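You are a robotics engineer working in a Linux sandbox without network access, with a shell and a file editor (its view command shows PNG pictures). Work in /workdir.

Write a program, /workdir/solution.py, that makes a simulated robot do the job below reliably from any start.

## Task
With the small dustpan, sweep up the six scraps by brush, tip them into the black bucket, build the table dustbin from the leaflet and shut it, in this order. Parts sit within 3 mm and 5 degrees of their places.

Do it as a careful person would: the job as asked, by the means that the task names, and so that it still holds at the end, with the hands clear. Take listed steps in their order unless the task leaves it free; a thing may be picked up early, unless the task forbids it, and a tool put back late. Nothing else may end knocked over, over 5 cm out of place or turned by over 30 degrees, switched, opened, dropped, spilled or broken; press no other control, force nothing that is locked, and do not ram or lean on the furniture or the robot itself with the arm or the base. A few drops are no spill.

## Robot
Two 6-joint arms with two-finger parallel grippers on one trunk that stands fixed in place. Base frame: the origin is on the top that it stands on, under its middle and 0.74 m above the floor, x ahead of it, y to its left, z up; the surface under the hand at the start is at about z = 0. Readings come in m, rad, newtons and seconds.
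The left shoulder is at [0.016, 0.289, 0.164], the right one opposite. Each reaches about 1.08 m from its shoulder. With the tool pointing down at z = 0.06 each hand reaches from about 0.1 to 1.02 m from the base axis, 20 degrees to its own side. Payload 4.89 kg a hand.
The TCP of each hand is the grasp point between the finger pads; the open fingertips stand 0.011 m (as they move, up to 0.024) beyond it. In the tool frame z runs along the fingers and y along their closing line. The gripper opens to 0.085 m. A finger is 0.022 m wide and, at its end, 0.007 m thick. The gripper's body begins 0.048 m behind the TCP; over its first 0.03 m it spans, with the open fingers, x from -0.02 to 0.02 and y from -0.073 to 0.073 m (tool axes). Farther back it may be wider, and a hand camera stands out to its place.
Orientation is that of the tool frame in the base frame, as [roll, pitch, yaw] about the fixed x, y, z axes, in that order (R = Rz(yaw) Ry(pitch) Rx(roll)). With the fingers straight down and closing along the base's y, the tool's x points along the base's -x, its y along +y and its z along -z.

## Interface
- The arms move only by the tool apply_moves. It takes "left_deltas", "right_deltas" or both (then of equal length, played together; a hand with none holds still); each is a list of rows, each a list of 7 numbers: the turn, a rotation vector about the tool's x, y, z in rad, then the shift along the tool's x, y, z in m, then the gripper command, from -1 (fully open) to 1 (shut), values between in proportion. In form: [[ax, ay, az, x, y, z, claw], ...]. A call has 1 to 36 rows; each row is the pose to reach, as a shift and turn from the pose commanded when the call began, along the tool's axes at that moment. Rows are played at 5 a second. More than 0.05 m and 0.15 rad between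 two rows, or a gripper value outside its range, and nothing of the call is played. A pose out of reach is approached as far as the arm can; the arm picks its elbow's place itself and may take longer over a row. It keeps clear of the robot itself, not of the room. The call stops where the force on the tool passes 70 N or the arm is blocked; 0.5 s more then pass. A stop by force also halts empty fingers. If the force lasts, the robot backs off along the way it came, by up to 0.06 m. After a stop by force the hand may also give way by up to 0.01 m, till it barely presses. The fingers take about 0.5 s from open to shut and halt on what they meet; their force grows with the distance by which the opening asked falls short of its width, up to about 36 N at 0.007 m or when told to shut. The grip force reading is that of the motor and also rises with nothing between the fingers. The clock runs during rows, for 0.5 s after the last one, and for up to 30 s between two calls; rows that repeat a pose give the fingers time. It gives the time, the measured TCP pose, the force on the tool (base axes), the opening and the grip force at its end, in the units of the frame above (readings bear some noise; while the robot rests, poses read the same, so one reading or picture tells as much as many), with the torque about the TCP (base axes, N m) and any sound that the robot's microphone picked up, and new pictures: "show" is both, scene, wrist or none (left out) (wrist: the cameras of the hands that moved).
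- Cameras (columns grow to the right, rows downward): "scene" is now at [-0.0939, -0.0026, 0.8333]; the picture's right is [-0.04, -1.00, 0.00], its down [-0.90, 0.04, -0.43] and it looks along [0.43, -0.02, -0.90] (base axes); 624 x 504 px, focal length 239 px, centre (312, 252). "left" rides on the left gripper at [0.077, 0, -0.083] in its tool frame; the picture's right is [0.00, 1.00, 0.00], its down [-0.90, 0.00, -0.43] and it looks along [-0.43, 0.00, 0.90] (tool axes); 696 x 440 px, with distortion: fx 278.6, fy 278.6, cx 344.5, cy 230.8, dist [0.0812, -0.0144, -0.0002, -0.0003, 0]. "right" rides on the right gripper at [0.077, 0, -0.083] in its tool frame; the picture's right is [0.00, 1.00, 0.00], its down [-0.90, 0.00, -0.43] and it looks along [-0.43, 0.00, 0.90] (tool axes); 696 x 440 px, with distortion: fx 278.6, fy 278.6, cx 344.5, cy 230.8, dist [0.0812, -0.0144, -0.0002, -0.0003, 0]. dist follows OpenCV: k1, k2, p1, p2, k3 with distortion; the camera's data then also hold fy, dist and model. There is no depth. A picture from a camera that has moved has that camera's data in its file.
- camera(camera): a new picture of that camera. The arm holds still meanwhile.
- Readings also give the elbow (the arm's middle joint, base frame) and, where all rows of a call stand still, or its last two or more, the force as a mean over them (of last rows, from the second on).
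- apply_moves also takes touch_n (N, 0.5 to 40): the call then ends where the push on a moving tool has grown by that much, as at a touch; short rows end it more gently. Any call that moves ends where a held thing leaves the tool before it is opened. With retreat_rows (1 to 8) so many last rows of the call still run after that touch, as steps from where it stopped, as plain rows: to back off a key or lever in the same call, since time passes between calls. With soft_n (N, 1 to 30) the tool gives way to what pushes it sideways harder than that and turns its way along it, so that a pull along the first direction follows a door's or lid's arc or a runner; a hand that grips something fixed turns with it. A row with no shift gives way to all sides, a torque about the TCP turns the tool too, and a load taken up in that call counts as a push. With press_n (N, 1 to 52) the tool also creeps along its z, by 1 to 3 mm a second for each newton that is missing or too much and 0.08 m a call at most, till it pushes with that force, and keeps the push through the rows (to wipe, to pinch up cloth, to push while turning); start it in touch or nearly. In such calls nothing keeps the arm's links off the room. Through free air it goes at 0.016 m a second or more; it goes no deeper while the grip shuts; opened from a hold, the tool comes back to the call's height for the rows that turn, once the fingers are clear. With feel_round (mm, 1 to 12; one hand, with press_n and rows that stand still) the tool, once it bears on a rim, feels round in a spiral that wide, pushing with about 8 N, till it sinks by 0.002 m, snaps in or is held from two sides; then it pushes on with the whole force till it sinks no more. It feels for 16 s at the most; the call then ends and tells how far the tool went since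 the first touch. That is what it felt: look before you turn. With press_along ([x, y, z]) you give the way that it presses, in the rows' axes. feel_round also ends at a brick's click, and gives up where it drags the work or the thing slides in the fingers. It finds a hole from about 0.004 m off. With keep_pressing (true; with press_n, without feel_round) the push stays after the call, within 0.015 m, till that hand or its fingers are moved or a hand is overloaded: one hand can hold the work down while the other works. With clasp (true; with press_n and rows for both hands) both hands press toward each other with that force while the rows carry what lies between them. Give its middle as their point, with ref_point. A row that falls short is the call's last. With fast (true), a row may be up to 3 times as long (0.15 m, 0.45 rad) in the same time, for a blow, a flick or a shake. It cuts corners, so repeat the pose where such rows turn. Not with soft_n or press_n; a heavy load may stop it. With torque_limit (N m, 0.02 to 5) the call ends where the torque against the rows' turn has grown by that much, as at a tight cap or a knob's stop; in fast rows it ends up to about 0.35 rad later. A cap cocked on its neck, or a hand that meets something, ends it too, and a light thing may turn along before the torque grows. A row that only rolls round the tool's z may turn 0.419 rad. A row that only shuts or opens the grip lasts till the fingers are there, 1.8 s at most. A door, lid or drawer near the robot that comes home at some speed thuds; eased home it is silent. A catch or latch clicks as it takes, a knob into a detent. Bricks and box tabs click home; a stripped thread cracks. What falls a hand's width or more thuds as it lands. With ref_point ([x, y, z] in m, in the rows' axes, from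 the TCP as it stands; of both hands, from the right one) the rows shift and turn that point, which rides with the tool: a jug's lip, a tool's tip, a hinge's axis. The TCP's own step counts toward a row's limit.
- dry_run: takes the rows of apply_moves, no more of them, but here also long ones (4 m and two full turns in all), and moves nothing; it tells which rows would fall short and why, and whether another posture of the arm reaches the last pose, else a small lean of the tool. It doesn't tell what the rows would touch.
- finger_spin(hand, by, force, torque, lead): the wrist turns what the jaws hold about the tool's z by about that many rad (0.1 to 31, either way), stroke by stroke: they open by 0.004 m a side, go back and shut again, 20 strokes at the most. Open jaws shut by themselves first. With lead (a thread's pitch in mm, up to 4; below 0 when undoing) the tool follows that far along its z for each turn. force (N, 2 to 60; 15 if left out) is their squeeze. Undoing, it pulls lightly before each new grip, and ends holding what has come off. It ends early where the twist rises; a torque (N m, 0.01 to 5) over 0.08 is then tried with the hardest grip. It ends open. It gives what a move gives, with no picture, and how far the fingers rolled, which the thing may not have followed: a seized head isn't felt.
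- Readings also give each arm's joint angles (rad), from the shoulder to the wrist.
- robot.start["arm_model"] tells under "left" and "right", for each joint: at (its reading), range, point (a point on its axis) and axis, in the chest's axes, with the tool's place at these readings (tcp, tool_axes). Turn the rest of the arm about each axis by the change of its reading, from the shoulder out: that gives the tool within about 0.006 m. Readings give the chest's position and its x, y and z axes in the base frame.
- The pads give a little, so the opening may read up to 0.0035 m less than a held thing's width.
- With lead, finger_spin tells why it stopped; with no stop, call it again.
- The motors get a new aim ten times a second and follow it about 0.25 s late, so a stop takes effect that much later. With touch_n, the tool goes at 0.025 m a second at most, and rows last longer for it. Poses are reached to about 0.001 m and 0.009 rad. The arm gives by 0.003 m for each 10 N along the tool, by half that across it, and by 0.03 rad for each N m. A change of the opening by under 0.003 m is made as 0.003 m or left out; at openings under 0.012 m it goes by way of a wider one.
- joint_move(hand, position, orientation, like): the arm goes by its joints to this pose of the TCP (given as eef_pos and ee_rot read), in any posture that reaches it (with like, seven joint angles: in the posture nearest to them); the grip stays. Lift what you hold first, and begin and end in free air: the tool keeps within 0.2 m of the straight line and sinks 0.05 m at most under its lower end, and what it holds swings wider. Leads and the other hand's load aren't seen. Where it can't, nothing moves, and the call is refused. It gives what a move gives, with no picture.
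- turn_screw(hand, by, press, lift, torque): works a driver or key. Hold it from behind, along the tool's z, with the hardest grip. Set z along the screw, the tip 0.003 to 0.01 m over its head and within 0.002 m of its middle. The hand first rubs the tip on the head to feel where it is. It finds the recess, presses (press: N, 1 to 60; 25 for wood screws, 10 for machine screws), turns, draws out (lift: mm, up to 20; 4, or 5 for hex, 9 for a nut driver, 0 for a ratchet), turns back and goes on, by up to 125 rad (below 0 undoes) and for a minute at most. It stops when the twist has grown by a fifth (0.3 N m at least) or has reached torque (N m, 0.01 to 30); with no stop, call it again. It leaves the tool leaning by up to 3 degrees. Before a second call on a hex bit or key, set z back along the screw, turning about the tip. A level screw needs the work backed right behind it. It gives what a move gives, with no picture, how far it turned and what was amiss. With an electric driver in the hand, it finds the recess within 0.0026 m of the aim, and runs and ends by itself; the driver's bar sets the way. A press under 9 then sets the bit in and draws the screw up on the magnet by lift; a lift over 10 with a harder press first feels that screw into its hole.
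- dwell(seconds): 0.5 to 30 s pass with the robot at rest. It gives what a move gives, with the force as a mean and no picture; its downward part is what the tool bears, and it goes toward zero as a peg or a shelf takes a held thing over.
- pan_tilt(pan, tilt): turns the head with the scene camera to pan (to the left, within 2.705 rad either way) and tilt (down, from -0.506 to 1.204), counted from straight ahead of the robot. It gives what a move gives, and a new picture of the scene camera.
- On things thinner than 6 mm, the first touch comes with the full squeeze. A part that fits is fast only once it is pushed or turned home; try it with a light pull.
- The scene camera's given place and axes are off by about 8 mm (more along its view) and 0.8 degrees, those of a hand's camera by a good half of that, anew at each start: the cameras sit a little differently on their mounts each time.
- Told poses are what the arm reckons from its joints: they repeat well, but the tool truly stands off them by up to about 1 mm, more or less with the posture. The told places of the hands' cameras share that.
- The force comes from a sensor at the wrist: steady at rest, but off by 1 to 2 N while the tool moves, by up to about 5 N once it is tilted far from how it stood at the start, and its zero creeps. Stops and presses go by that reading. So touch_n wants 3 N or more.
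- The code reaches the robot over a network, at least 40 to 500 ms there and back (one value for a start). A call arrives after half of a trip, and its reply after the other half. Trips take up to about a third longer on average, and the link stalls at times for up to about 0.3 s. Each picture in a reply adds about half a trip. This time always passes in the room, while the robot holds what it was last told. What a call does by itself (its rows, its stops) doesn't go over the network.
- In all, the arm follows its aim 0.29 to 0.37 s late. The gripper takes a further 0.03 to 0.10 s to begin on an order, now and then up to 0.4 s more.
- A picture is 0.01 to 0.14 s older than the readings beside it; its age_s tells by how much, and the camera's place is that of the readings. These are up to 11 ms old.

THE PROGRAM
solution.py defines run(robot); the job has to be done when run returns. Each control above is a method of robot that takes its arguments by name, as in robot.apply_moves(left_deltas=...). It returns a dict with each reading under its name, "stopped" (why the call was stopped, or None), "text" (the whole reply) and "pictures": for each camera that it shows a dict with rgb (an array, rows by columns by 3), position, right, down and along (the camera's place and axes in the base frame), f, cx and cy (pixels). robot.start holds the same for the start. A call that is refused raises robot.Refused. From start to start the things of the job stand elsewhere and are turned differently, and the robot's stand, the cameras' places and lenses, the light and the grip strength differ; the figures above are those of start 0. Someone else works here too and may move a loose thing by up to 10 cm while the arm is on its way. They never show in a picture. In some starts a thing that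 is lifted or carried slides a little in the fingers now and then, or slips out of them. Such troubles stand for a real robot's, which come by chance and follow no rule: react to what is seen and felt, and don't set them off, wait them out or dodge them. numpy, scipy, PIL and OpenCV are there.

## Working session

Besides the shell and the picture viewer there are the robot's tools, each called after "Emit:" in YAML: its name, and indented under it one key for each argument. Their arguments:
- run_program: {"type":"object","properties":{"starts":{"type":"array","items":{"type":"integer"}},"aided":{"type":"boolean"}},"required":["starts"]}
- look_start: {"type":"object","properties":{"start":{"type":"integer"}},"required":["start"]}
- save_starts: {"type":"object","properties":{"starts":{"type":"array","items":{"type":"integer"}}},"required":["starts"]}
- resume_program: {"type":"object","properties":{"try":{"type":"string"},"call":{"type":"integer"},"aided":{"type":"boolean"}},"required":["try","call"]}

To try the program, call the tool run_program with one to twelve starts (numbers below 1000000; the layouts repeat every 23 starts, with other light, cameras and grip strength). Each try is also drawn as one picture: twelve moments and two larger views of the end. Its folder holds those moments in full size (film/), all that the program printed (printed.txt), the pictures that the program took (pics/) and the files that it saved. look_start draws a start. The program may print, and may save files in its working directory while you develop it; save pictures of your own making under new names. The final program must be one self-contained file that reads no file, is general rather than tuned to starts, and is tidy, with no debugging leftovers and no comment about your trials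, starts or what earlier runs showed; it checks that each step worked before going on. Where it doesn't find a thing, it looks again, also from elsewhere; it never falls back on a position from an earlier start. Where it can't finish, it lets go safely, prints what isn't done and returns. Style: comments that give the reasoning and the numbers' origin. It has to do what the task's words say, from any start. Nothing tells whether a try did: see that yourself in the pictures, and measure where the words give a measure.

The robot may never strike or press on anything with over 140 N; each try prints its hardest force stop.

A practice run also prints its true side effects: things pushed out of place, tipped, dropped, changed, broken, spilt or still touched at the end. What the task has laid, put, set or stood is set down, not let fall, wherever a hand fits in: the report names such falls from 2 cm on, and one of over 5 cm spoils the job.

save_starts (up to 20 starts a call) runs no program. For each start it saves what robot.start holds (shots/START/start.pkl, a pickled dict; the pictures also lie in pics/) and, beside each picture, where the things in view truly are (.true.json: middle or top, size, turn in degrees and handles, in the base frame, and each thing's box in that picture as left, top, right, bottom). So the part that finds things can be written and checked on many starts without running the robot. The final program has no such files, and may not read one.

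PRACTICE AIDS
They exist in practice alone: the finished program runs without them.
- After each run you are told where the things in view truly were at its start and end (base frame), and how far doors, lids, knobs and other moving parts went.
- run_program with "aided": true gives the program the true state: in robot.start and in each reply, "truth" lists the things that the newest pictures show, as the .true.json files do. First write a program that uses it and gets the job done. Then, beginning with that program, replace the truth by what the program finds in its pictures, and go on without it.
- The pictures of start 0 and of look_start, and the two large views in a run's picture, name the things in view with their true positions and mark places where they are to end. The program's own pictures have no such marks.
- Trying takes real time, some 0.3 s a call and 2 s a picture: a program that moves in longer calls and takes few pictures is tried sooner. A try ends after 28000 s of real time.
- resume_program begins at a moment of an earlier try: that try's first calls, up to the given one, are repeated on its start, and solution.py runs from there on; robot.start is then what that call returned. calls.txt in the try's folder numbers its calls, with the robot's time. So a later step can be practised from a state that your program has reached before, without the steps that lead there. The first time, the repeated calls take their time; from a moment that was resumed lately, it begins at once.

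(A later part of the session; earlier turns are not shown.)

```bash
cd /workdir && cat src/62_watcher.py src/80_build.py
```

```text
# ---------------------------------------------------------------------------------------
# Looking.
# ---------------------------------------------------------------------------------------

# The first pictures: the camera's place, its heading and its lean from straight down (degrees).
# The hands stay above the 0.27 m of the leaflet, and the arms' low shoulders swing little.
SURVEY = {"right": [(0.30, -0.36, 0.42, 0, 10), (0.36, -0.10, 0.40, 0, 45), (0.36, -0.20, 0.42, 80, 20),
                    (0.42, -0.08, 0.42, 160, 15), (0.30, 0.05, 0.40, -80, 20), (0.22, -0.12, 0.36, 0, 5)],
          "left": [(0.32, 0.24, 0.42, 0, 10), (0.36, 0.10, 0.40, 0, 45), (0.36, 0.20, 0.42, -80, 20),
                   (0.42, 0.12, 0.42, -160, 15), (0.32, 0.14, 0.42, 80, 25), (0.22, 0.08, 0.40, 0, 5)]}
WHOLE_TABLE = ((0.3, 0), (1.1, 1.8), 0.003)
# Shares of a thing's edges met in a picture: a right pose has 0.4 to 0.9, a wrong one up to
# 0.35 after a search, and about 0.1 where the thing is gone.
SURE, FOUND, THERE, GONE = 0.45, 0.38, 0.28, 0.14
ON_TABLE = (0.004, 0.004, 0, 0, 0, 0.07)      # the doubt about a thing that was seen from afar
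ON_BIN = (0.002, 0.002, 0.001, 0, 0, 0.02)    # and about the bin: the arms differ by that much


def camera_pose(picture):
    pose = shift(*picture["position"])
    pose[:3, :3] = Rotation.from_matrix(np.column_stack([picture[axis] for axis in ("right", "down", "along")])).as_matrix()
    return pose


class Watcher(Mover):
    """Finds the things with the hands' cameras, and notices when one is no longer in its place."""

    def __init__(self, robot):
        super().__init__(robot)
        self.mount = {hand: inverse(self.pose(hand)) @ camera_pose(robot.start["pictures"][hand]) for hand in HANDS}
        self.mount_error = {hand: np.eye(4) for hand in HANDS}
        self.table = None
        self.missing = []      # things that have to be looked for before they are touched
        self.inspected = []    # clips of which it is known which way up they lie

    def lose(self, thing):
        if thing not in self.missing:
            self.missing.append(thing)
        if thing in self.inspected:
            self.inspected.remove(thing)

    def named(self, name):
        return next(thing for thing in self.things if thing.name == name)

    def in_sight(self, *without):
        """The things that may hide others."""
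        return self.others(self.table, *without)

    def camera_at(self, hand, x, y, z, heading, lean):
        """The tool pose that puts its camera at a place, leaning from straight down toward the heading."""
        return flat(x, y, heading, z) @ turn(y=-lean) @ DOWN @ turn(z=math.pi / 2) @ inverse(self.mount[hand])

    def look(self, hand):
        picture = self.robot.camera(camera=hand)["pictures"][hand]
        told = camera_pose(picture)
        fingers = Thing("fingers", gripper_shape(self.gap(hand)), told @ inverse(self.mount[hand]))
        body = np.concatenate([MAST, self.balls(hand)[0, :WRIST_BALLS.start], self.balls(OTHER[hand])[0, :LOAD_BALLS.start]])
        view = View(picture, told @ self.mount_error[hand], fingers, body)
        if not self.load[hand]:
            self.review(view)
        return view

    def review(self, view):
        """Notes the loose things, or the bin, that a picture should show well and does not."""
        for thing in self.others(*self.load.values(), *self.missing):
            if (thing.loose or thing.name == "plinth") and norm(thing.middle() - view.camera[:3, 3]) < 0.4:
                pose = thing.pose.copy()
                share, count = fit(thing, [view], self.in_sight(), ON_TABLE, rounds=1)
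                thing.put(pose)
                if share < GONE and count > 0.2 * max(len(part.shape.points) for part in thing.group()):
                    self.lose(thing)

    def follow_up(self, thing, views, doubt, frame=None, least=THERE):
        """Corrects a thing's pose by new pictures. Returns whether they show it near where it was."""
        pose = thing.pose.copy()
        if fit(thing, views, self.in_sight(), doubt, frame)[0] >= least:
            return True
        thing.put(pose)
        return False

    def look_at(self, point, distance, count=2, leans=(20, 35, 50)):
        """Pictures of a point, taken by the empty hands from sides as different as can be."""
        options = []
        for hand in HANDS:
            if not self.load[hand]:
                sides = list(itertools.product(np.arange(0, 360, 20) * DEG, np.array(leans) * DEG, distance + np.array([0, 0.07, 0.15])))
                rays = np.array([(math.cos(h) * math.sin(t), math.sin(h) * math.sin(t), -math.cos(t)) for h, t, _ in sides])
                eyes = point - np.array(sides)[:, 2:] * rays
                poses = np.array([self.camera_at(hand, *eye, *side[:2]) for eye, side in zip(eyes, sides)])
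                for i in np.flatnonzero(self.slack(hand, poses, FULL_GAP, self.others(*self.load.values()), TRANSIT).min(1) > 0):
                    sight = np.array([(*(point + part * (eyes[i] - point)), 0.01) for part in np.linspace(0.3, 1, 6)], "f4")
                    own = np.concatenate([MAST, figure(hand, poses[i:i + 1], FULL_GAP)[0, :WRIST_BALLS.start]])
                    blocked = hidden(sight[:1, :3] * 0.5 + point * 0.5, eyes[i], self.in_sight(*self.load.values()))[0]
                    cost = 4 * sides[i][2] + 0.8 * norm(eyes[i] - SHOULDER * MIRROR[hand]) + 2 * blocked
                    if not shaded(point[None], eyes[i], own + (0, 0, 0, 0.02))[0]:
                        options.append((cost, hand, poses[i], rays[i], sight))
        views, taken, last = [], [], None
        for _ in range(count + 8):
            if len(views) == count or not options:
                break
            costs = [cost + 0.15 * apart(pose, self.pose(hand))[1] + 0.3 * (last == OTHER[hand])
                     - 1.5 * min([norm(ray - other) for other in taken], default=0) for cost, hand, pose, ray, _ in options]
            _, hand, pose, ray, sight = options.pop(int(np.argmin(costs)))
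            try:
                self.travel(hand, pose, sight=sight)
            except NoWay:
                options = [option for option in options if option[1] != hand or apart(option[2], pose)[0] > 0.1]
                continue
            taken.append(ray)
            self.grip(hand, FULL_GAP)
            views.append(self.look(hand))
            last = hand
        return views

    def scan(self):
        """Pictures that cover the whole table."""
        spots = apply(self.table.pose, [(x, y, 0) for y in (-0.48, -0.2, 0.1, 0.42) for x in (-0.15, 0.15)])
        return [view for spot in spots for view in self.look_at(spot, 0.38, 1, (10, 25, 40))]

    def survey(self):
        """Calibrates the cameras and finds all things. Until then, the back of the table counts as taken."""
        self.things = [Thing("unseen", Shape([Prism(400, 1600, 0, 270, x=760)]), np.eye(4))]
        for hand in HANDS:
            self.glide(hand, raised(self.pose(hand), 0.34), 1.0)
        for hand in HANDS:
            self.travel(hand, WAITING[hand], other_stays=True)
        views = []
        for hand, places in SURVEY.items():
            own = []
            for x, y, z, heading, lean in places:
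                self.travel(hand, self.camera_at(hand, x, y, z, heading * DEG, lean * DEG), other_stays=True)
                own.append(self.look(hand))
            self.travel(hand, WAITING[hand], other_stays=True)
            self.mount_error[hand] = mount_error(own)
            for view in own:
                view.camera = view.camera @ self.mount_error[hand]
            views += own
        self.take_stock(Chart(views, *WHOLE_TABLE))
        return views

    def take_stock(self, chart):
        self.table = Thing("table", TABLE, chart.places(TABLE, np.eye(4), np.arange(-6, 6.1, 0.5) * DEG, 1)[0][1])
        leaflet = Thing("leaflet", LEAFLET, chart.places(LEAFLET, np.eye(4), np.arange(-15, 16) * DEG, 1)[0][1])
        self.things = [self.table, leaflet]
        for name, kind in KINDS.items():
            for _ in range(2 if name == "roll" else 1):
                thing = Thing(name, kind.shape, shift(z=-1))
                if name == "collar":
                    thing.riders.append(open_lid())
                    thing.riders[0].move(thing.pose)
                if locate(thing, chart, self.in_sight()) < SURE:
                    self.missing.append(thing)
                self.things += thing.group()

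    def find(self, thing):
        """Looks for a thing round its last known place and, failing that, all over the table."""
        for wide in (False, True, True):
            if wide:
                locate(thing, Chart(self.scan(), *WHOLE_TABLE), self.in_sight(thing))
            spot, pose = thing.middle() * (1, 1, 0), thing.pose.copy()
            views = self.look_at(spot + 0.02 * UP, 0.3, 3, (15, 30, 45))
            if views and locate(thing, Chart(views, spot[:2], 0.45, 0.003), self.in_sight(thing)) >= FOUND:
                self.missing = [other for other in self.missing if other is not thing]
                return
            thing.put(pose)
        raise Trouble(f"the {thing.name} is nowhere to be seen")

    def inspect(self, thing):
        """Which way up a clip lies shows only from near by and from several sides."""
        views = self.look_at(thing.middle(), 0.17, 3, (35, 50))
        pose = thing.pose.copy()
        if not views or locate(thing, Chart(views, thing.middle()[:2], 0.16, 0.002), self.in_sight(thing)) < FOUND:
            thing.put(pose)
            self.lose(thing)
            raise Trouble(f"the {thing.name} is not where it was")
        self.inspected.append(thing)

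    def catch_up(self):
        """Finds again whatever has gone from its place."""
        for thing in list(self.missing):
            self.find(thing)


# ---------------------------------------------------------------------------------------
# Building, in the order of the leaflet. Seats are poses in the plinth's frame, whose -y is
# the bin's front; the heights are those at which the parts come to rest.
# ---------------------------------------------------------------------------------------

FLOOR, LEDGE, SHELL_TOP, COLLAR_FOOT, CLIP_FOOT = 0.012, 0.046, 0.150, 0.140, 0.145
UNCLICKED = 0.001      # how much higher a part rests before it has clicked
COLLAR_TOP = COLLAR_FOOT + 0.03
# The spots on which the two hands press for each click. A part clicks only under a straight
# push, and the clips sit outside the bin's foot, so that the other hand must hold it down.
PRESS = {"shell": [[(side * 0.0635, 0, SHELL_TOP + UNCLICKED) for side in (-1, 1)],
                   [(0, side * 0.0535, SHELL_TOP + UNCLICKED) for side in (-1, 1)]],
         "collar": [[(side * 0.0595, 0, COLLAR_TOP + UNCLICKED) for side in (-1, 1)]],
         "hook": [[(-0.081, 0, CLIP_FOOT + 0.023), (0.0595, 0, COLLAR_TOP)]],
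         "comb": [[(0.081, 0, CLIP_FOOT + 0.023), (-0.0595, 0, COLLAR_TOP)]],
         "label": [[(side * 0.003, -0.074, CLIP_FOOT + 0.023), (side * 0.0595, 0.005, COLLAR_TOP)] for side in (-1, 1)]}
PUSHES = (5, 10, 15, 20, 25, 30)      # N a hand; the task gives 6 to 30 N for push fits


def finished_bin(site):
    """The outside of the finished bin, with its lid open, at this pose of the plinth."""
    collar, lid = Thing("collar", COLLAR, site @ shift(z=COLLAR_FOOT)), open_lid()
    lid.move(collar.pose)
    return [Thing("shell", SHELL, site @ shift(z=FLOOR)), collar, lid] + [
        Thing(name, KINDS[name].shape, site @ shift(z=CLIP_FOOT) @ frame) for name, frame in TENONS.items()]


def lid_strokes(site):
    """Tool paths on which the front edge of the shut fingertips leads the lid down, 95 mm from
    its hinge. They begin behind the open lid and end on the shut one."""
    hinge = site @ shift(z=COLLAR_FOOT) @ HINGE
    spots = [apply(turn(x=-angle), (0, -0.095, 0.001)) + (0, 0.011, 0) for angle in np.linspace(108, 0, 19) * DEG]
    return [np.array([hinge @ shift(*spot) @ turn(y=lean) @ turn(z=side * math.pi / 2) @ DOWN @ shift(z=-tip_reach(0)) for spot in spots])
            for lean in np.array([0, -15, 15]) * DEG for side in (-1, 1)]


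class Builder(Sweeper):
    """Builds the bin and shuts it."""

    def press_poses(self, name, site, things):
        """Poses in which the shut fingertips of both hands bear on a part's spots, or None. The hands
        lean apart by the same angle, so that their pushes cancel but for the downward part."""
        best = (np.inf, None)
        for spots, order, lean in itertools.product(PRESS[name], (1, -1), np.array([12, 18, 25]) * DEG):
            spots, options = apply(site, spots)[::order], []
            for hand, spot, away in zip(HANDS, spots, spots - spots[::-1]):
                leaning = flat(*spot[:2], math.atan2(away[1], away[0]), spot[2]) @ turn(y=lean) @ DOWN
                poses = np.array([leaning @ turn(z=roll) @ shift(z=-tip_reach(0)) for roll in np.arange(4) * math.pi / 2])
                free = np.min([self.slack(hand, poses @ shift(z=-back), 0, things, WORK).min(1) for back in (0.008, 0.04)], 0) > 0
                # Shut, the fingertips are 22 by 14 mm; they bear best with their long side across the lean.
                options.append([(0.3 * (i % 2 == 0) + 0.05 * abs(joints(hand, poses)[0][i, 5]), poses[i], figure(hand, poses[i:i + 1], 0)[0])
                                for i in np.flatnonzero(free)])
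            for left, right in itertools.product(*options):
                gap = ball_gaps(left[2], right[2])
                cost = left[0] + right[0] + 2 * lean + 20 * max(0.07 - gap, 0)
                if gap > ARMS_APART + 0.003 and cost < best[0]:
                    best = (cost, {"left": left[1], "right": right[1]})
        return best[1]

    def lid_stroke(self, site, things):
        """A hand and its path for shutting the lid, or None."""
        for path, hand in itertools.product(lid_strokes(site), HANDS):
            poses = np.concatenate([[shift(z=0.04) @ path[0]], path[:-1], [shift(z=0.05) @ path[-1]]])
            if self.slack(hand, poses, 0, [thing for thing in things if thing.name != "lid"], WORK).min() > 0:
                return hand, path
        return None

    def choose_site(self):
        """A pose for the plinth at which both hands can work on the bin, and the loose things that
        lie too near it. Best is the middle of the table, with the bin's front toward the robot."""
        plinth = self.named("plinth")
        outline = np.mgrid[-0.065:0.066:0.01, -0.055:0.056:0.01, 0:1].T.reshape(-1, 3)
        sites = [(-0.8, plinth.pose @ turn(z=flip)) for flip in FLIPS] + [
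            (0, flat(x, y, yaw * DEG)) for x in np.arange(0.2, 0.39, 0.02) for y in np.arange(-0.12, 0.13, 0.02) for yaw in (-90, -70, -110)]
        ranked = []
        for cost, site in sites:
            # The parts that go on after the shell must still be within reach beside it.
            near = [thing for thing in self.in_sight(plinth) if thing.room(apply(site, outline)).min()
                    < (0.05 if thing.name in TENONS else 0.008 if thing.name in ("roll", "pod", "lid") else 0.025)]
            near = [thing for thing in near if thing.name != "lid"]
            # The shoulders swing 0.22 m round the arms' columns, at the height of the bin.
            between = all(norm(site[:2, 3] - (SHOULDER * MIRROR[hand])[:2]) > 0.35 for hand in HANDS)
            if between and all(thing.loose for thing in near):
                cost += 4 * norm(site[:2, 3] - (0.29, 0)) + 0.8 * wrap(yaw_of(site) + math.pi / 2) ** 2
                ranked.append((cost + sum(0.6 + 3 * thing.shape.radius for thing in near), site, near))
        for _, site, near in sorted(ranked, key=lambda entry: entry[0])[:60]:
            fixed = [thing for thing in self.things if not thing.loose and thing.name != "lid"]
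            whole = finished_bin(site)
            if self.lid_stroke(site, fixed + whole) and all(
                    self.press_poses(name, site, fixed + (whole[:1] if name == "shell" else whole)) for name in PRESS):
                return site, near
        raise NoWay("there is no place at which both hands can build the bin")

    def lay_plinth(self):
        self.catch_up()
        plinth = self.named("plinth")
        site, near = self.choose_site()
        self.reserved["bin"] = [Thing("site", Shape([Prism(200, 180, 0, 150)]), site)]
        for thing in near:
            self.put_aside(thing)
        if not same_place("plinth", plinth.pose, site, 0.005, 0.1):
            self.bring(plinth, [lowering(site @ turn(z=flip)) for flip in FLIPS])
        plinth.pose = min((plinth.pose @ turn(z=flip) for flip in FLIPS), key=lambda pose: apart(pose, site)[1])
        plinth.loose = False

    def seat(self, thing, seats, entry, shorts=(0,), play=0.003, guide=None):
        """Puts a part on the bin, at any of its seats, and sees that it lies there. It meets its seat
        at the entry height; where the fingers have no room it is let go one of the shorts above it."""
        plinth = self.named("plinth")

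        def once(whim):
            tracks = [lowering(plinth.pose @ shift(z=short) @ seat, entry - short, 100 * short) for seat in seats for short in shorts]
            way = self.take(thing, tracks, whim)
            seat = seats[[track is way.track for track in tracks].index(True) // len(shorts)]
            self.heard = ""
            self.put(way.hand, way.track, plinth, guide and self.named(guide))
            thing.put(plinth.pose @ seat)
            if not self.sits(thing, seat, [self.look(way.hand)], 0.0015, play) and not self.sits(
                    thing, seat, self.look_at(thing.middle(), 0.2, 3), 0.005, play):
                raise Trouble(f"the {thing.name} does not sit in its place")
            if thing.name in PRESS:
                thing.put(plinth.pose @ seat)

        self.persist(once)
        plinth.riders.append(thing)
        thing.loose = False

    def sits(self, thing, seat, views, doubt, play):
        """Whether the pictures show a part within the play (and the task's 5 degrees) of its seat."""
        plinth, tilt = self.named("plinth"), min(doubt / thing.shape.radius, 0.15)
        self.missing = [other for other in self.missing if other is not thing]
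        self.follow_up(plinth, views, ON_BIN)
        if not self.follow_up(thing, views, (doubt, doubt, doubt if len(views) > 1 else 0.0002, tilt, tilt, tilt)):
            self.lose(thing)
            return False
        return same_place(thing.name, thing.pose, plinth.pose @ seat, play, 5 * DEG)

    def press(self, name):
        """Presses on a part's spots with both hands, harder step by step, until it clicks."""
        poses = self.press_poses(name, self.named("plinth").pose, self.things)
        if not poses:
            raise NoWay(f"the hands have no room to press the {name}")
        first, second = RANDOM.permutation(HANDS)
        for hand in (first, second):
            self.grip(hand, 0)
            self.travel(hand, poses[hand] @ shift(z=-0.04), then=[poses[hand]], other_stays=hand == second)
        for hand in HANDS:
            self.feel(hand, poses[hand] @ shift(z=-0.005), force=3)
        try:
            for push in PUSHES:
                self.send({hand: np.tile(np.eye(4), (8, 1, 1)) for hand in HANDS}, press_n=push)
                if "snap" in self.heard:
                    break
        finally:
            # Both let go together, or the one that stayed might tip the bin.
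            self.send({hand: np.array([shift(z=-back) for back in (0.004, 0.012, 0.025, 0.045)]) for hand in HANDS})

    def click(self, thing):
        def once(_):
            if "snap" not in self.heard:
                self.press(thing.name)
            if "snap" not in self.heard:
                self.follow_up(self.named("plinth"), self.look_at(thing.middle(), 0.25), ON_TABLE)
                raise Trouble(f"the {thing.name} does not click")
        self.persist(once, 3)
        thing.move(shift(z=-UNCLICKED))
        if "pop" in self.heard and thing.name != "shell":
            # A joint below has come apart; a push on the collar shuts both that there are.
            self.heard = ""
            self.press("collar")

    def lay_rolls(self):
        rolls = sorted((thing for thing in self.things if thing.name == "roll"), key=lambda roll: roll.middle()[1])
        places = sorted((-POCKET * MM, POCKET * MM), key=lambda x: apply(self.named("plinth").pose, (x, 0, 0))[1])
        for roll, x in zip(rolls, places):
            self.seat(roll, [flat(x, 0, flip, FLOOR + 0.0125) @ turn(y=rolled) @ shift(z=-0.0125)
                             for flip in FLIPS for rolled in np.array([0, -30, 30]) * DEG], 0.01, (0, 0.004))

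    def lay_pod(self):
        self.seat(self.named("pod"), [flat(0, 0, yaw, FLOOR) for yaw in np.arange(0, 360, 30) * DEG], 0.01)

    def fit_shell(self):
        self.seat(self.named("shell"), [flat(0, 0, flip, FLOOR + UNCLICKED) for flip in FLIPS], 0.01)
        self.click(self.named("shell"))

    def hang_bucket(self):
        # The bucket can slide 3 mm in the shell, but hoop and collar go over it only if it is near the middle.
        self.seat(self.named("bucket"), [flat(0, 0, flip, LEDGE) for flip in FLIPS], SHELL_TOP - LEDGE, play=0.002)

    def lay_hoop(self):
        # The inner finger would meet the bucket's rim, 2 mm below the hoop's top, before the hoop is down.
        self.seat(self.named("hoop"), [flat(0, 0, flip, SHELL_TOP) for flip in FLIPS], 0.01, (0.0075, 0.0085), guide="bucket")

    def fit_collar(self):
        self.seat(self.named("collar"), [shift(z=COLLAR_FOOT + UNCLICKED)], 0.021, guide="hoop")
        self.click(self.named("collar"))

    def fit_clip(self, name):
        self.seat(self.named(name), [shift(z=CLIP_FOOT + UNCLICKED) @ TENONS[name]], 0.015, (0.0015, 0.004))
        self.click(self.named(name))

    def shut_lid(self, whim):
        plinth, lid = self.named("plinth"), self.named("lid")
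        self.follow_up(plinth, self.look_at(lid.pose[:3, 3], 0.28, 1), (0.003, 0.003, 0.001, 0, 0, 0.03))
        stroke = self.lid_stroke(plinth.pose, self.things)
        if not stroke:
            raise NoWay("no hand has room to shut the lid")
        hand, path = stroke
        self.grip(hand, 0)
        self.travel(hand, shift(z=0.04) @ path[0], then=path)
        self.feel(hand, path[0])
        self.play(hand, lines(path[:-1], 0.005), touch_n=10)
        self.feel(hand, shift(z=-0.003) @ path[-1], 0.002, 4 + 8 * whim)
        self.glide(hand, shift(z=0.06) @ self.pose(hand))
        # Of all its angles, the lid is taken to stand at the one that suits the pictures best.
        hinge = self.named("collar").pose @ HINGE
        lid.put(hinge)
        views, fits = self.look_at(lid.middle(), 0.25, 2, (50,)), []
        for angle in np.arange(0, 100, 8) * DEG:
            lid.put(hinge @ turn(x=-angle))
            fits.append((fit(lid, views, self.in_sight(), (0.001, 0.001, 0.001, 0.05, 0, 0), hinge)[0], lid.pose.copy()))
        lid.put(max(fits, key=lambda entry: entry[0])[1])
        if apart(lid.pose, hinge)[1] > 4 * DEG:
            raise Trouble("the lid still stands open")
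```

```bash
cd /workdir && cat src/54_search.py src/56_grasps.py src/41_parts.py
```

```text
# ---------------------------------------------------------------------------------------
# Searching. Pictures from several places are laid over each other in a level plane: what
# really lies at that height coincides, and all else blurs.
# ---------------------------------------------------------------------------------------

class Chart:
    """A part of the table (middle, size and cell in m) as these views show it."""

    def __init__(self, views, middle, size, cell):
        counts = [fft.next_fast_len(math.ceil(length / cell)) for length in np.broadcast_to(size, 2)]
        axes = [centre + (np.arange(count) - count // 2) * cell for centre, count in zip(middle, counts)]
        self.views, self.cell = views, cell
        self.grid = np.stack(np.meshgrid(*axes, [0.0], indexing="ij"), -1)[:, :, 0].astype("f4")
        self.spectra = {}

    def layers(self, height, bare=False):
        """For each view: the view, its tones in the plane at this height, and where they count."""
        for view in self.views:
            pixels = view.pixels(self.grid + height * UP)
            valid = view.inside(pixels) & (sample(view.bare if bare else view.free, pixels, cv2.INTER_NEAREST) > 0)
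            if valid.any():
                yield view, sample(view.tones, pixels), valid

    def spectrum(self, height):
        """The Fourier transform of the edges at this height. An edge is a complex number with
        twice its angle, so that its two sides add up while clutter cancels."""
        if height not in self.spectra:
            total, count = np.zeros(self.grid.shape[:2], "c8"), 1.0
            for _, tones, valid in self.layers(height):
                gx, gy = (cv2.Sobel(tones, -1, *order, scale=1 / 8) for order in ((0, 1), (1, 0)))
                xx, xy, yy = dot(gx, gx), dot(gx, gy), dot(gy, gy)
                total += valid * (yy - xx - 2j * xy) / (xx + yy + (1.3 * FAINT_EDGE) ** 2)
                count = count + valid
            self.spectra[height] = fft.fft2(ndimage.gaussian_filter(total / count, 0.7).astype("c8"))
        return self.spectra[height]

    def places(self, shape, rest, yaws, count):
        """The likeliest places, as (score, pose), of a shape that lies in this rest."""
        thing = Thing("", shape, rest)
        points, tangents = apply(rest, shape.points), shape.tangents @ rest[:3, :3].T
        eyes = [(x * shape.radius, y * shape.radius, 0.45) for x, y in ((-1.5, 0), (1.5, 0), (0, -1.5), (0, 1.5))]
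        weight = sum(1.0 - hidden(points, np.array(eye), [thing]) for eye in eyes)
        weight *= (np.abs(tangents[:, 2]) < 0.3) & (np.abs(shape.normals @ rest[2, :3]) < 0.08)
        level = np.rint(points[:, 2] / (2 * self.cell)).astype(int)
        levels = sorted(set(level), key=lambda k: -weight[level == k].sum())[:3]
        weight /= weight[np.isin(level, levels)].sum()
        best, best_yaw = np.full(self.grid.shape[:2], -1.0, "f4"), np.zeros(self.grid.shape[:2])
        for yaw in yaws:
            cells = np.rint(apply(turn(z=yaw), points)[:, :2] / self.cell).astype(int) % best.shape
            edge = weight * np.exp(2j * (np.arctan2(tangents[:, 1], tangents[:, 0]) + yaw))
            product = 0
            for k in levels:
                stamp = np.zeros(best.shape, "c8")
                np.add.at(stamp, tuple(cells[level == k].T), edge[level == k])
                height = round(np.average(points[level == k, 2], weights=weight[level == k] + 1e-9), 3)
                product = product + self.spectrum(height) * fft.fft2(stamp).conj()
            score = fft.ifft2(product).real
            best_yaw[score > best] = yaw
            best = np.maximum(best, score)
        return [(best[cell], flat(*self.grid[cell][:2], best_yaw[cell]) @ rest)
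                for cell in peaks(best, min(shape.radius / 2, 0.03) / self.cell)[:count]]

    def spots(self, tint, count):
        """Where patches of this tint lie, the clearest first. Glare pales a colour but keeps
        its hue, so only the direction away from grey is judged."""
        total, seen = np.zeros(self.grid.shape[:2], "f4"), 1.0
        hue = (np.array(tint) - GREY) / norm(np.array(tint) - GREY)
        for view, tones, valid in self.layers(0.02, bare=True):
            colour = tones[..., 1:] - view.table_tint - GREY
            along, off = colour @ hue, colour @ [hue[1], -hue[0]]
            total += valid * np.clip(along / norm(np.array(tint) - GREY) * 4 - 2, 0, 1) * (np.abs(off) < 0.2 * along)
            seen = seen + valid
        score = ndimage.gaussian_filter(total / seen, 0.006 / self.cell)
        return [self.grid[cell] for cell in peaks(score, 0.02 / self.cell)[:count] if score[cell] > 0.08]

    def oddness(self, things, height, where):
        """How much each cell differs in tint or grain from the surface round it (0 to 1; shade
        changes neither). Only cells in "where" count."""
        points, scores = self.grid[::2, ::2].reshape(-1, 3), [np.full(where.shape, np.nan)]

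        def mean(values, weight, sigma):
            weight = weight.astype("f4")[..., None]
            total = cv2.GaussianBlur(np.dstack([values * weight, weight]), (0, 0), sigma / self.cell)
            return total[..., :-1] / (total[..., -1:] + 1e-6)

        for view, tones, valid in self.layers(height, bare=True):
            shown = (valid & where)[::2, ::2].ravel()
            shown[shown] = ~hidden(points[shown] + (height - 0.002) * UP, view.camera[:3, 3], things)
            shown = cv2.erode(shown.reshape(where[::2, ::2].shape).astype("u1"), np.ones((3, 3)))
            valid = cv2.resize(shown, where.shape[::-1], interpolation=cv2.INTER_NEAREST) > 0
            plain = valid
            for _ in range(3):
                stain = norm(mean(tones[..., 1:] - mean(tones[..., 1:], plain, 0.018), valid, 0.002))
                plain = valid * np.where(stain < 0.04, 1, 0.01)
            grain = np.abs(mean(tones[..., :1] - mean(tones[..., :1], valid, 0.004), valid, 0.001))[..., 0]
            score = mean(np.minimum(stain / 0.12 + grain / 0.3, 1)[..., None], valid, 0.002)[..., 0]
            scores.append(np.where(valid, score, np.nan))
        count = np.isfinite(scores).sum(0)
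        median = np.take_along_axis(np.sort(scores, 0), np.maximum(count - 1, 0)[None] // 2, 0)[0]
        return np.nan_to_num(median)

    def footprints(self, things, spare):
        """The cells that lie under these things, or less than "spare" from that."""
        covered = np.zeros(self.grid.shape[:2], "u1")
        for thing in things:
            for outline in thing.shape.footprints:
                cells = (apply(thing.pose, outline) - self.grid[0, 0])[:, 1::-1] / self.cell
                cv2.fillConvexPoly(covered, cv2.convexHull(np.rint(cells).astype("i4")), 1)
        return ndimage.distance_transform_edt(covered == 0) * self.cell <= spare if covered.any() else covered > 0

    def litter(self, table, things, least):
        """Where scraps lie on the table, the clearest first, down to the least clearness given."""
        where = (np.abs(apply(inverse(table.pose), self.grid)[..., :2]) < (0.38, 0.63)).all(-1) & (self.grid[..., 0] > 0.01)
        where &= ~self.footprints([thing for thing in things if thing.lowest() < 0.02], 0.003)
        where &= from_feet(self.grid) > 0.02      # the shade round them
        # A scrap is some 18 mm across: this blur leaves it at about 0.8, and a stray edge at 0.3.
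        score = ndimage.gaussian_filter(self.oddness(things, 0.006, where), 0.004 / self.cell)
        return [self.grid[cell].astype(float) for cell in peaks(score, 0.008 / self.cell) if score[cell] > least]


GREY = np.array([-0.07, -0.2])      # the tint of a grey thing, counted from that of the table


def peaks(score, spacing):
    """The cells that are highest within this many cells, the highest first."""
    cells = np.argwhere((score == ndimage.maximum_filter(score, 2 * int(spacing) + 1)) & (score > 0))
    return sorted(map(tuple, cells), key=lambda cell: -score[cell])


def resting(shape, attitude):
    """The pose in which a shape lies on the table in this attitude, with its middle over the origin."""
    lowest = apply(attitude, shape.skin)[:, 2].min() if tilt_of(attitude) > 0 else 0
    return shift(*-apply(attitude, shape.middle)[:2], -lowest) @ attitude


def clip_attitudes(shape):
    """A clip can lie on either side, or on any long face of the hull round its profile."""
    corners = cv2.convexHull(np.concatenate([shape.skin, shape.points])[:, ::2].astype("f4") / MM)[:, 0]
    corners = cv2.approxPolyDP(corners, 1.0, True)[:, 0]
    faces = [b - a for a, b in zip(corners, np.roll(corners, -1, 0)) if norm(b - a) > 9]
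    return [turn(y=math.atan2(z, x)) for x, z in faces] + [turn(x=side * math.pi / 2) for side in (-1, 1)]


class Kind:
    """How to find a kind of thing: its attitudes on the table, the turn about its z after which
    it looks the same, and for the small ones the tint, counted from that of the table."""

    def __init__(self, shape, period, attitudes=(np.eye(4),), tint=None):
        self.shape, self.period, self.tint = shape, period * DEG, tint
        self.rests = [resting(shape, attitude) for attitude in attitudes]


# In the order in which they are looked for: the plainest first, which then claim their places.
KINDS = {"shell": Kind(SHELL, 180), "bucket": Kind(BUCKET, 180), "hoop": Kind(HOOP, 180), "plinth": Kind(PLINTH, 180),
         "collar": Kind(COLLAR, 360), "pan": Kind(PAN, 360), "brush": Kind(BRUSH, 180),
         "roll": Kind(ROLL, 180, tint=(-0.45, -0.11)), "pod": Kind(POD, 5, tint=(0.09, 0.64)),
         "comb": Kind(COMB, 360, clip_attitudes(COMB), (0.43, 0.72)),
         "hook": Kind(HOOK, 360, clip_attitudes(HOOK), (-0.53, -0.77)),
         "label": Kind(LABEL, 360, clip_attitudes(LABEL), (0.8, 0.4))}


def best_views(views, point, count=6):
    """The nearest views that show a point."""
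    showing = [view for view in views if view.inside(view.pixels(point), 15)
               and view.free[tuple(view.pixels(point).astype(int)[::-1])]]
    return sorted(showing, key=lambda view: norm(view.camera[:3, 3] - point))[:count]


def locate(thing, chart, others):
    """Puts a thing where it suits the chart's views best. Returns the share of its edges met there."""
    # The half-built bin is known by the last of its large parts.
    mark = [part for part in thing.group() if part is thing or part.name in ("shell", "collar")][-1]
    kind, seat, candidates, before = KINDS[mark.name], inverse(thing.pose) @ mark.pose, [], thing.pose.copy()

    def vacant(point):
        return all(norm(other.middle()[:2] - point[:2]) > min(0.4 * other.shape.radius, 0.035) for other in others)

    if kind.tint:
        for spot in [spot for spot in chart.spots(kind.tint, 8) if vacant(spot)][:1]:
            views = best_views(chart.views, spot + 0.01 * UP, 4)
            for rest, yaw in itertools.product(kind.rests, np.arange(0, kind.period - 1e-6, 30 * DEG)):
                thing.put(flat(*spot[:2], yaw) @ rest)
                share, _ = fit(thing, views, others, (0.005, 0.005, 0, 0, 0, 0.18), rounds=1)
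                candidates.append((share, thing.pose.copy()))
    else:
        # A shape that is nearly the same after half a turn is tried both ways.
        for yaws in np.arange(0, kind.period - 1e-6, 5 * DEG).reshape(-1, 36):
            places = chart.places(kind.shape, kind.rests[0] @ seat, yaws, 10)
            candidates += [(score, pose @ inverse(seat)) for score, pose in places if vacant(apply(pose, kind.shape.middle))][:4]
    fits = []
    for _, pose in sorted(candidates, key=lambda place: -place[0])[:12]:
        thing.put(pose)
        share, _ = fit(thing, best_views(chart.views, thing.middle()), others, (0.004, 0.004, 0, 0, 0, 0.1))
        fits.append((share, thing.pose.copy()))
    if not fits:
        return 0.0
    share, pose = max(fits, key=lambda entry: entry[0])
    if kind.period == math.pi:
        pose = min((pose @ turn(z=flip) for flip in FLIPS), key=lambda flipped: apart(flipped, before)[1])
    # It may lean on something; that is believed only if it suits the pictures clearly better.
    thing.put(pose)
    leaning, _ = fit(thing, best_views(chart.views, thing.middle()), others, (0.004, 0.004, 0.003, 0.06, 0.06, 0.05), rounds=4)
    if leaning < share + 0.08 or tilt_of(thing.pose @ inverse(pose)) < 3 * DEG:
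        thing.put(pose)
        leaning = share
    return leaning


def same_place(name, a, b, distance, angle):
    """Whether two poses of a kind of thing are alike, its symmetry allowed for."""
    middle, period, between = KINDS[name].shape.middle, KINDS[name].period, inverse(a) @ b
    return (norm(apply(a, middle) - apply(b, middle)) < distance
            and max(tilt_of(between), abs(wrap(yaw_of(between), period))) < angle)


# ---------------------------------------------------------------------------------------
# Grasps.
# ---------------------------------------------------------------------------------------

# The tool's pose in the thing's frame, the width between the pads, the opening with which the
# hand comes, and a cost: 0 for a grasp as good as can be, about 1 for a poor one.
Grasp = collections.namedtuple("Grasp", "pose width opening cost")
LEANS = np.array([0, -15, 15, -30, 30, -45, 45]) * DEG


def pinches(place, heading, width, depths, leans=LEANS, cost=0.0, slant=0.0):
    """Grasps from above at a place (mm), closing along the y of a frame turned by the heading.
    The fingertips go beyond the place by one of the depths (mm, the best first), and the hand
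    leans about its closing line. Slant is the lean of the pinched wall itself."""
    frame = shift(*np.array(place) * MM) @ turn(z=heading) @ turn(x=slant) @ DOWN
    return [Grasp(frame @ turn(y=lean) @ turn(z=flip) @ shift(z=depth * MM - tip_reach(width * MM)), width * MM,
                  (width + 2 * play) * MM, cost + 0.15 * rank + 0.3 * (play < 5))
            for rank, depth in enumerate(depths) for lean in leans for flip in (0, math.pi) for play in (6, 3.5)]


def wall_pinches(wide, deep, top, width, depths, offsets=(0,), **more):
    """Pinches of each wall of a tube, whose walls' middles lie wide and deep apart. The thing's
    weight twists a pinch that is off the middle of a wall."""
    return [grasp for quarter in range(4) for offset in offsets
            for grasp in pinches(apply(turn(z=quarter * math.pi / 2), (offset, (deep, wide)[quarter % 2] / 2, top)),
                                 quarter * math.pi / 2, width, depths, cost=abs(offset) / 150 + 0.1 * (quarter % 2), **more)]


def all_round(middle, width, frame=np.eye(4), cost=0.0, depths=(7, 2, -3), offsets=(0, -4, 4)):
    """Pinches across the y of a frame, from every side: for small things, which may lie anyhow."""
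    return [grasp._replace(pose=shift(*np.array(middle) * MM) @ frame @ turn(y=angle) @ grasp.pose)
            for angle in np.arange(0, 360, 15) * DEG for offset in offsets
            for grasp in pinches((offset, 0, 0), 0, width, depths, leans=(0,), cost=cost + abs(offset) / 30)]


def fitting(grasps, *things):
    """The grasps in which the hand, open or shut, presses into the things with nothing but its pads' faces."""
    poses = np.array([grasp.pose for grasp in grasps])
    fine = np.ones(len(grasps), bool)
    for gaps, spare in (([grasp.opening for grasp in grasps], 1.5 * MM), ([grasp.width for grasp in grasps], -0.8 * MM)):
        for back in (0, 0.012, 0.03) if spare > 0 else (0,):
            room = distance_to(things, carried(poses @ shift(z=-back), hand_balls(gaps)), 0.05) - HAND[:, 5]
            fine &= room.min(1) > spare
    return list(itertools.compress(grasps, fine))


@functools.cache
def grasps_of(name):
    """The widths are those that the fingers read on the parts."""
    across_x, across_z = turn(z=math.pi / 2), turn(x=math.pi / 2)
    thing = Thing(name, KINDS[name].shape, np.eye(4))
    if name == "collar":      # by a wall and the ledge above it, beside the tenons
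        return fitting(wall_pinches(123, 103, 30, 15, (20, 15), (0, -24, 24, -30, 30)), thing, open_lid())
    if name in TENONS:
        # On the bin a finger has no room behind the label, whose plate is wider than its body.
        by_plate = all_round((7, 0, 12), 42, depths=(7, 3), offsets=(0,)) if name == "label" else []
        thickness = 16.6 if name == "label" else 14
        return fitting(by_plate + all_round((0, 0, 11), 30) + all_round((thickness / 2 - 7, 0, 11), thickness, across_x, 0.4)
                       + all_round((0, 0, 11), 22, across_z, 0.2), thing)
    return fitting({
        # Between its pockets the plinth has a block, which is over its middle.
        "plinth": lambda: pinches((0, 0, 20.5), math.pi / 2, 49, (6.5, 4.5), LEANS[:5]),
        # In its pocket a roll stands out by little more than half, so it is best held by its ends.
        "roll": lambda: (all_round((0, 0, 12.5), 60, depths=(1, -2), offsets=(0,))
                         + all_round((0, 0, 12.5), 25, across_x, 0.5, depths=(5,), offsets=(0,))),
        "pod": lambda: [grasp for heading in np.arange(0, 180, 20) * DEG
                        for grasp in all_round((0, 0, 14), 28, turn(z=heading), depths=(2,), offsets=(0,))],
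        # The shell's pinch takes in its flange; in the shell the bucket stands out by only 10 mm.
        "shell": lambda: wall_pinches(130.5, 110.5, 138, 6.5, (25,)),
        "bucket": lambda: wall_pinches(115, 95, 114, 3, (18, 8, 6), slant=-math.atan2(5, 114)),
        # The hoop droops out of a pinch that takes in less than two thirds of its height.
        "hoop": lambda: wall_pinches(124.3, 104.3, 12, 4.2, (8,), (0, -20, 20), leans=LEANS[:5]),
        # Where the pan's handle is out of reach, a wall will do; the fingers stay above the scraps.
        "pan": lambda: ([grasp for y in (120, 135) for grasp in pinches((0, y, 32), math.pi / 2, 17.5, (12,), cost=(y - 120) / 100)]
                        + [grasp for x in (-53.5, 53.5) for grasp in pinches((x, 76, 35), math.pi / 2, 3, (13,), cost=1.5)]),
        "brush": lambda: pinches((0, 0, 42), 0, 33.5, (10, 6)),
    }[name](), thing)


def open_lid():
    return Thing("lid", LID, HINGE @ turn(x=-LID_OPEN))


# The parts, measured in close pictures. Each has its origin in the middle of its foot.
POCKET = 38.25      # from the plinth's middle to that of a roll's pocket, in mm
PLINTH = Shape([Prism(130, 110, 0, 12, corner=22), Prism(120, 100, 12, 22, corner=17, wall=4, taper=-1),
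                Prism(112, 80, 12, 20.5, role="recess"), Prism(30, 30, 12, 20.5, corner=15, role="recess"),
                Prism(49, 80, 12, 20.5, role="plain")]
               + [prism for side in (-1, 1) for prism in (
                   Prism(27.5, 62, 12, 20.5, x=side * POCKET, role="recess"),
                   Prism(112, 9, 12, 20.5, y=side * 35.5, role="plain"), Prism(4, 80, 12, 20.5, x=side * 54, role="plain"))])
LYING = shift(z=0.0127) @ turn(x=math.pi / 2)
ROLL = Shape([Prism(25.6, 25.6, -half, half, corner=12.8, frame=LYING) for half in (30, 12.1)], step=0.002)     # with its band
POD = Shape([Prism(28, 28, 0.5, 23.4, corner=14, taper=0.5)], step=0.002)
SHELL = Shape([Prism(130, 110, 0, 138, corner=22, wall=3), Prism(137, 117, 124, 128, corner=25, wall=4),
               Prism(126, 106, 30, 34, corner=20, wall=12)], step=0.006)
BUCKET = Shape([Prism(118, 98, 0, 114, corner=17, wall=3, taper=5), Prism(106, 86, 0, 3, corner=10, role="plain"),
                Prism(104, 84, 0, 3, corner=9, role="recess")], step=0.006)
HOOP = Shape([Prism(128.5, 108.5, 0, 12, corner=22, wall=4.2)])
# The collar's hinge is on its +y side. The tenons are named after the clips that go on them,
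# as the leaflet's view from the front has them; a clip's +x points away from the bin.
TENONS = {"hook": flat(-0.084, 0, math.pi), "comb": flat(0.084, 0, 0), "label": flat(0, -0.076, -math.pi / 2)}
COLLAR = Shape([Prism(138, 118, 0, 26, corner=25, wall=3), Prism(134, 114, 26, 30, corner=23, wall=13, taper=-2)]
               + [Prism(26, 35, 2, 5, x=-4, frame=frame) for frame in TENONS.values()]
               + [Prism(3.5, 16, 5, 20.5, taper=-1, frame=frame) for frame in TENONS.values()]
               + [Prism(12, 8, 30, 36, x=x, y=54, role="plain") for x in (-36, 36)])
HINGE = shift(0, 0.054, 0.032)
LID_OPEN = 95.5 * DEG
LID = Shape([Prism(124, 101, -2, 1, y=-52.5, corner=18), Prism(36, 18, -2, 1, y=-112)], step=0.006)
CLIP = [Prism(14, 30, 0, 22), Prism(8.5, 20, -1, 0, frame=turn(x=math.pi), role="recess")]     # with its slot
COMB = Shape(CLIP + [Prism(15, 2.8, 13.5, 21.5, x=14.5, y=y) for y in np.linspace(-13.5, 13.5, 6)], step=0.002)
HOOK = Shape(CLIP + [Prism(17, 5, 13.5, 17, x=15.5, y=y) for y in (-11, 11)]
             + [Prism(4, 5, 17, 24, x=22, y=y) for y in (-11, 11)], step=0.002)
LABEL = Shape(CLIP + [Prism(2.6, 42, 2, 22, x=8.3)], [[(-7, -15, 16.5), (-7, 15, 16.5)]], step=0.002)
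# The dustpan's origin is the middle of its lip, and its handle points along +y.
SLOPE = shift(0, 0.055, 0.034) @ turn(x=math.atan2(28, 52))
PAN = Shape([Prism(110, 81, 0, 3, y=60.5, role="plain"), Prism(110, 3, 0, 40, y=99.5, role="plain"),
             Prism(110, 20, -0.5, 0, y=10.5, frame=turn(x=0.14), role="plain"), Prism(17.5, 68, 25.5, 38, y=135, corner=2)]
            + [prism for x in (-53.5, 53.5) for prism in (
                Prism(3, 46, 0, 35, x=x, y=78, role="plain"), Prism(3, 27, 0, 20, x=x, y=42, role="plain"),
                Prism(3, 57, -6, 0, x=x, y=-28.5, frame=SLOPE, role="plain"))],
            mirrored([(0, 0, 0), (55, 0, 0), (55, 101, 0), (0, 101, 0)])
            + mirrored([(55, 3, 6), (55, 55, 34), (55, 101, 40), (0, 101, 40)])
            + mirrored([(52, 3, 6), (52, 55, 34), (52, 98, 40), (0, 98, 40)])
            + mirrored([(0, 20, 3), (52, 20, 3), (52, 98, 3), (0, 98, 3)])
            + mirrored([(55, 101, 0), (55, 101, 40)]))
BRUSH = Shape([Prism(84, 33.5, 31, 51.5, corner=4), Prism(77, 28, 0, 31, taper=1)], step=0.003)
SCRAP = Shape([Prism(22, 22, 0, 13, corner=11)])
# The table has walls 20 mm behind its far and left edges.
TABLE = Shape([Prism(800, 1300, -20, 0, role="recess"), Prism(200, 1600, 0, 1000, x=515, role="plain"),
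               Prism(1200, 200, 0, 1000, y=765, role="plain")], step=0.012)
# The leaflet stands like a tent, with its printed side toward -x.
LEAFLET = Shape([Prism(20, 420, -280, 0, x=side * -10, frame=shift(z=0.265) @ turn(y=-side * 0.345), role="plain")
                 for side in (-1, 1)] + [Prism(204, 440, -3, -2, role="plain")],
                [[(-96, -210, 0), (-96, 210, 0), (0, 210, 265), (0, -210, 265), (-96, -210, 0)]], step=0.008)


def gripper_shape(gap):
    """What the hand's own camera sees of the fingers: the pads and the links behind them."""
    tip, face = tip_reach(gap) / MM, gap / 2 / MM
    return Shape([Prism(wide, deep, tip - back, tip - front, y=side * (face + off + deep / 2), role="plain")
                  for side in (-1, 1) for wide, deep, back, front, off in
                  ((23, 8.5, 39, -0.5, -0.3), (18, 12, 45, 4, 4), (30, 22, 70, 30, 3), (42, 50, 100, 42, 6))])
```

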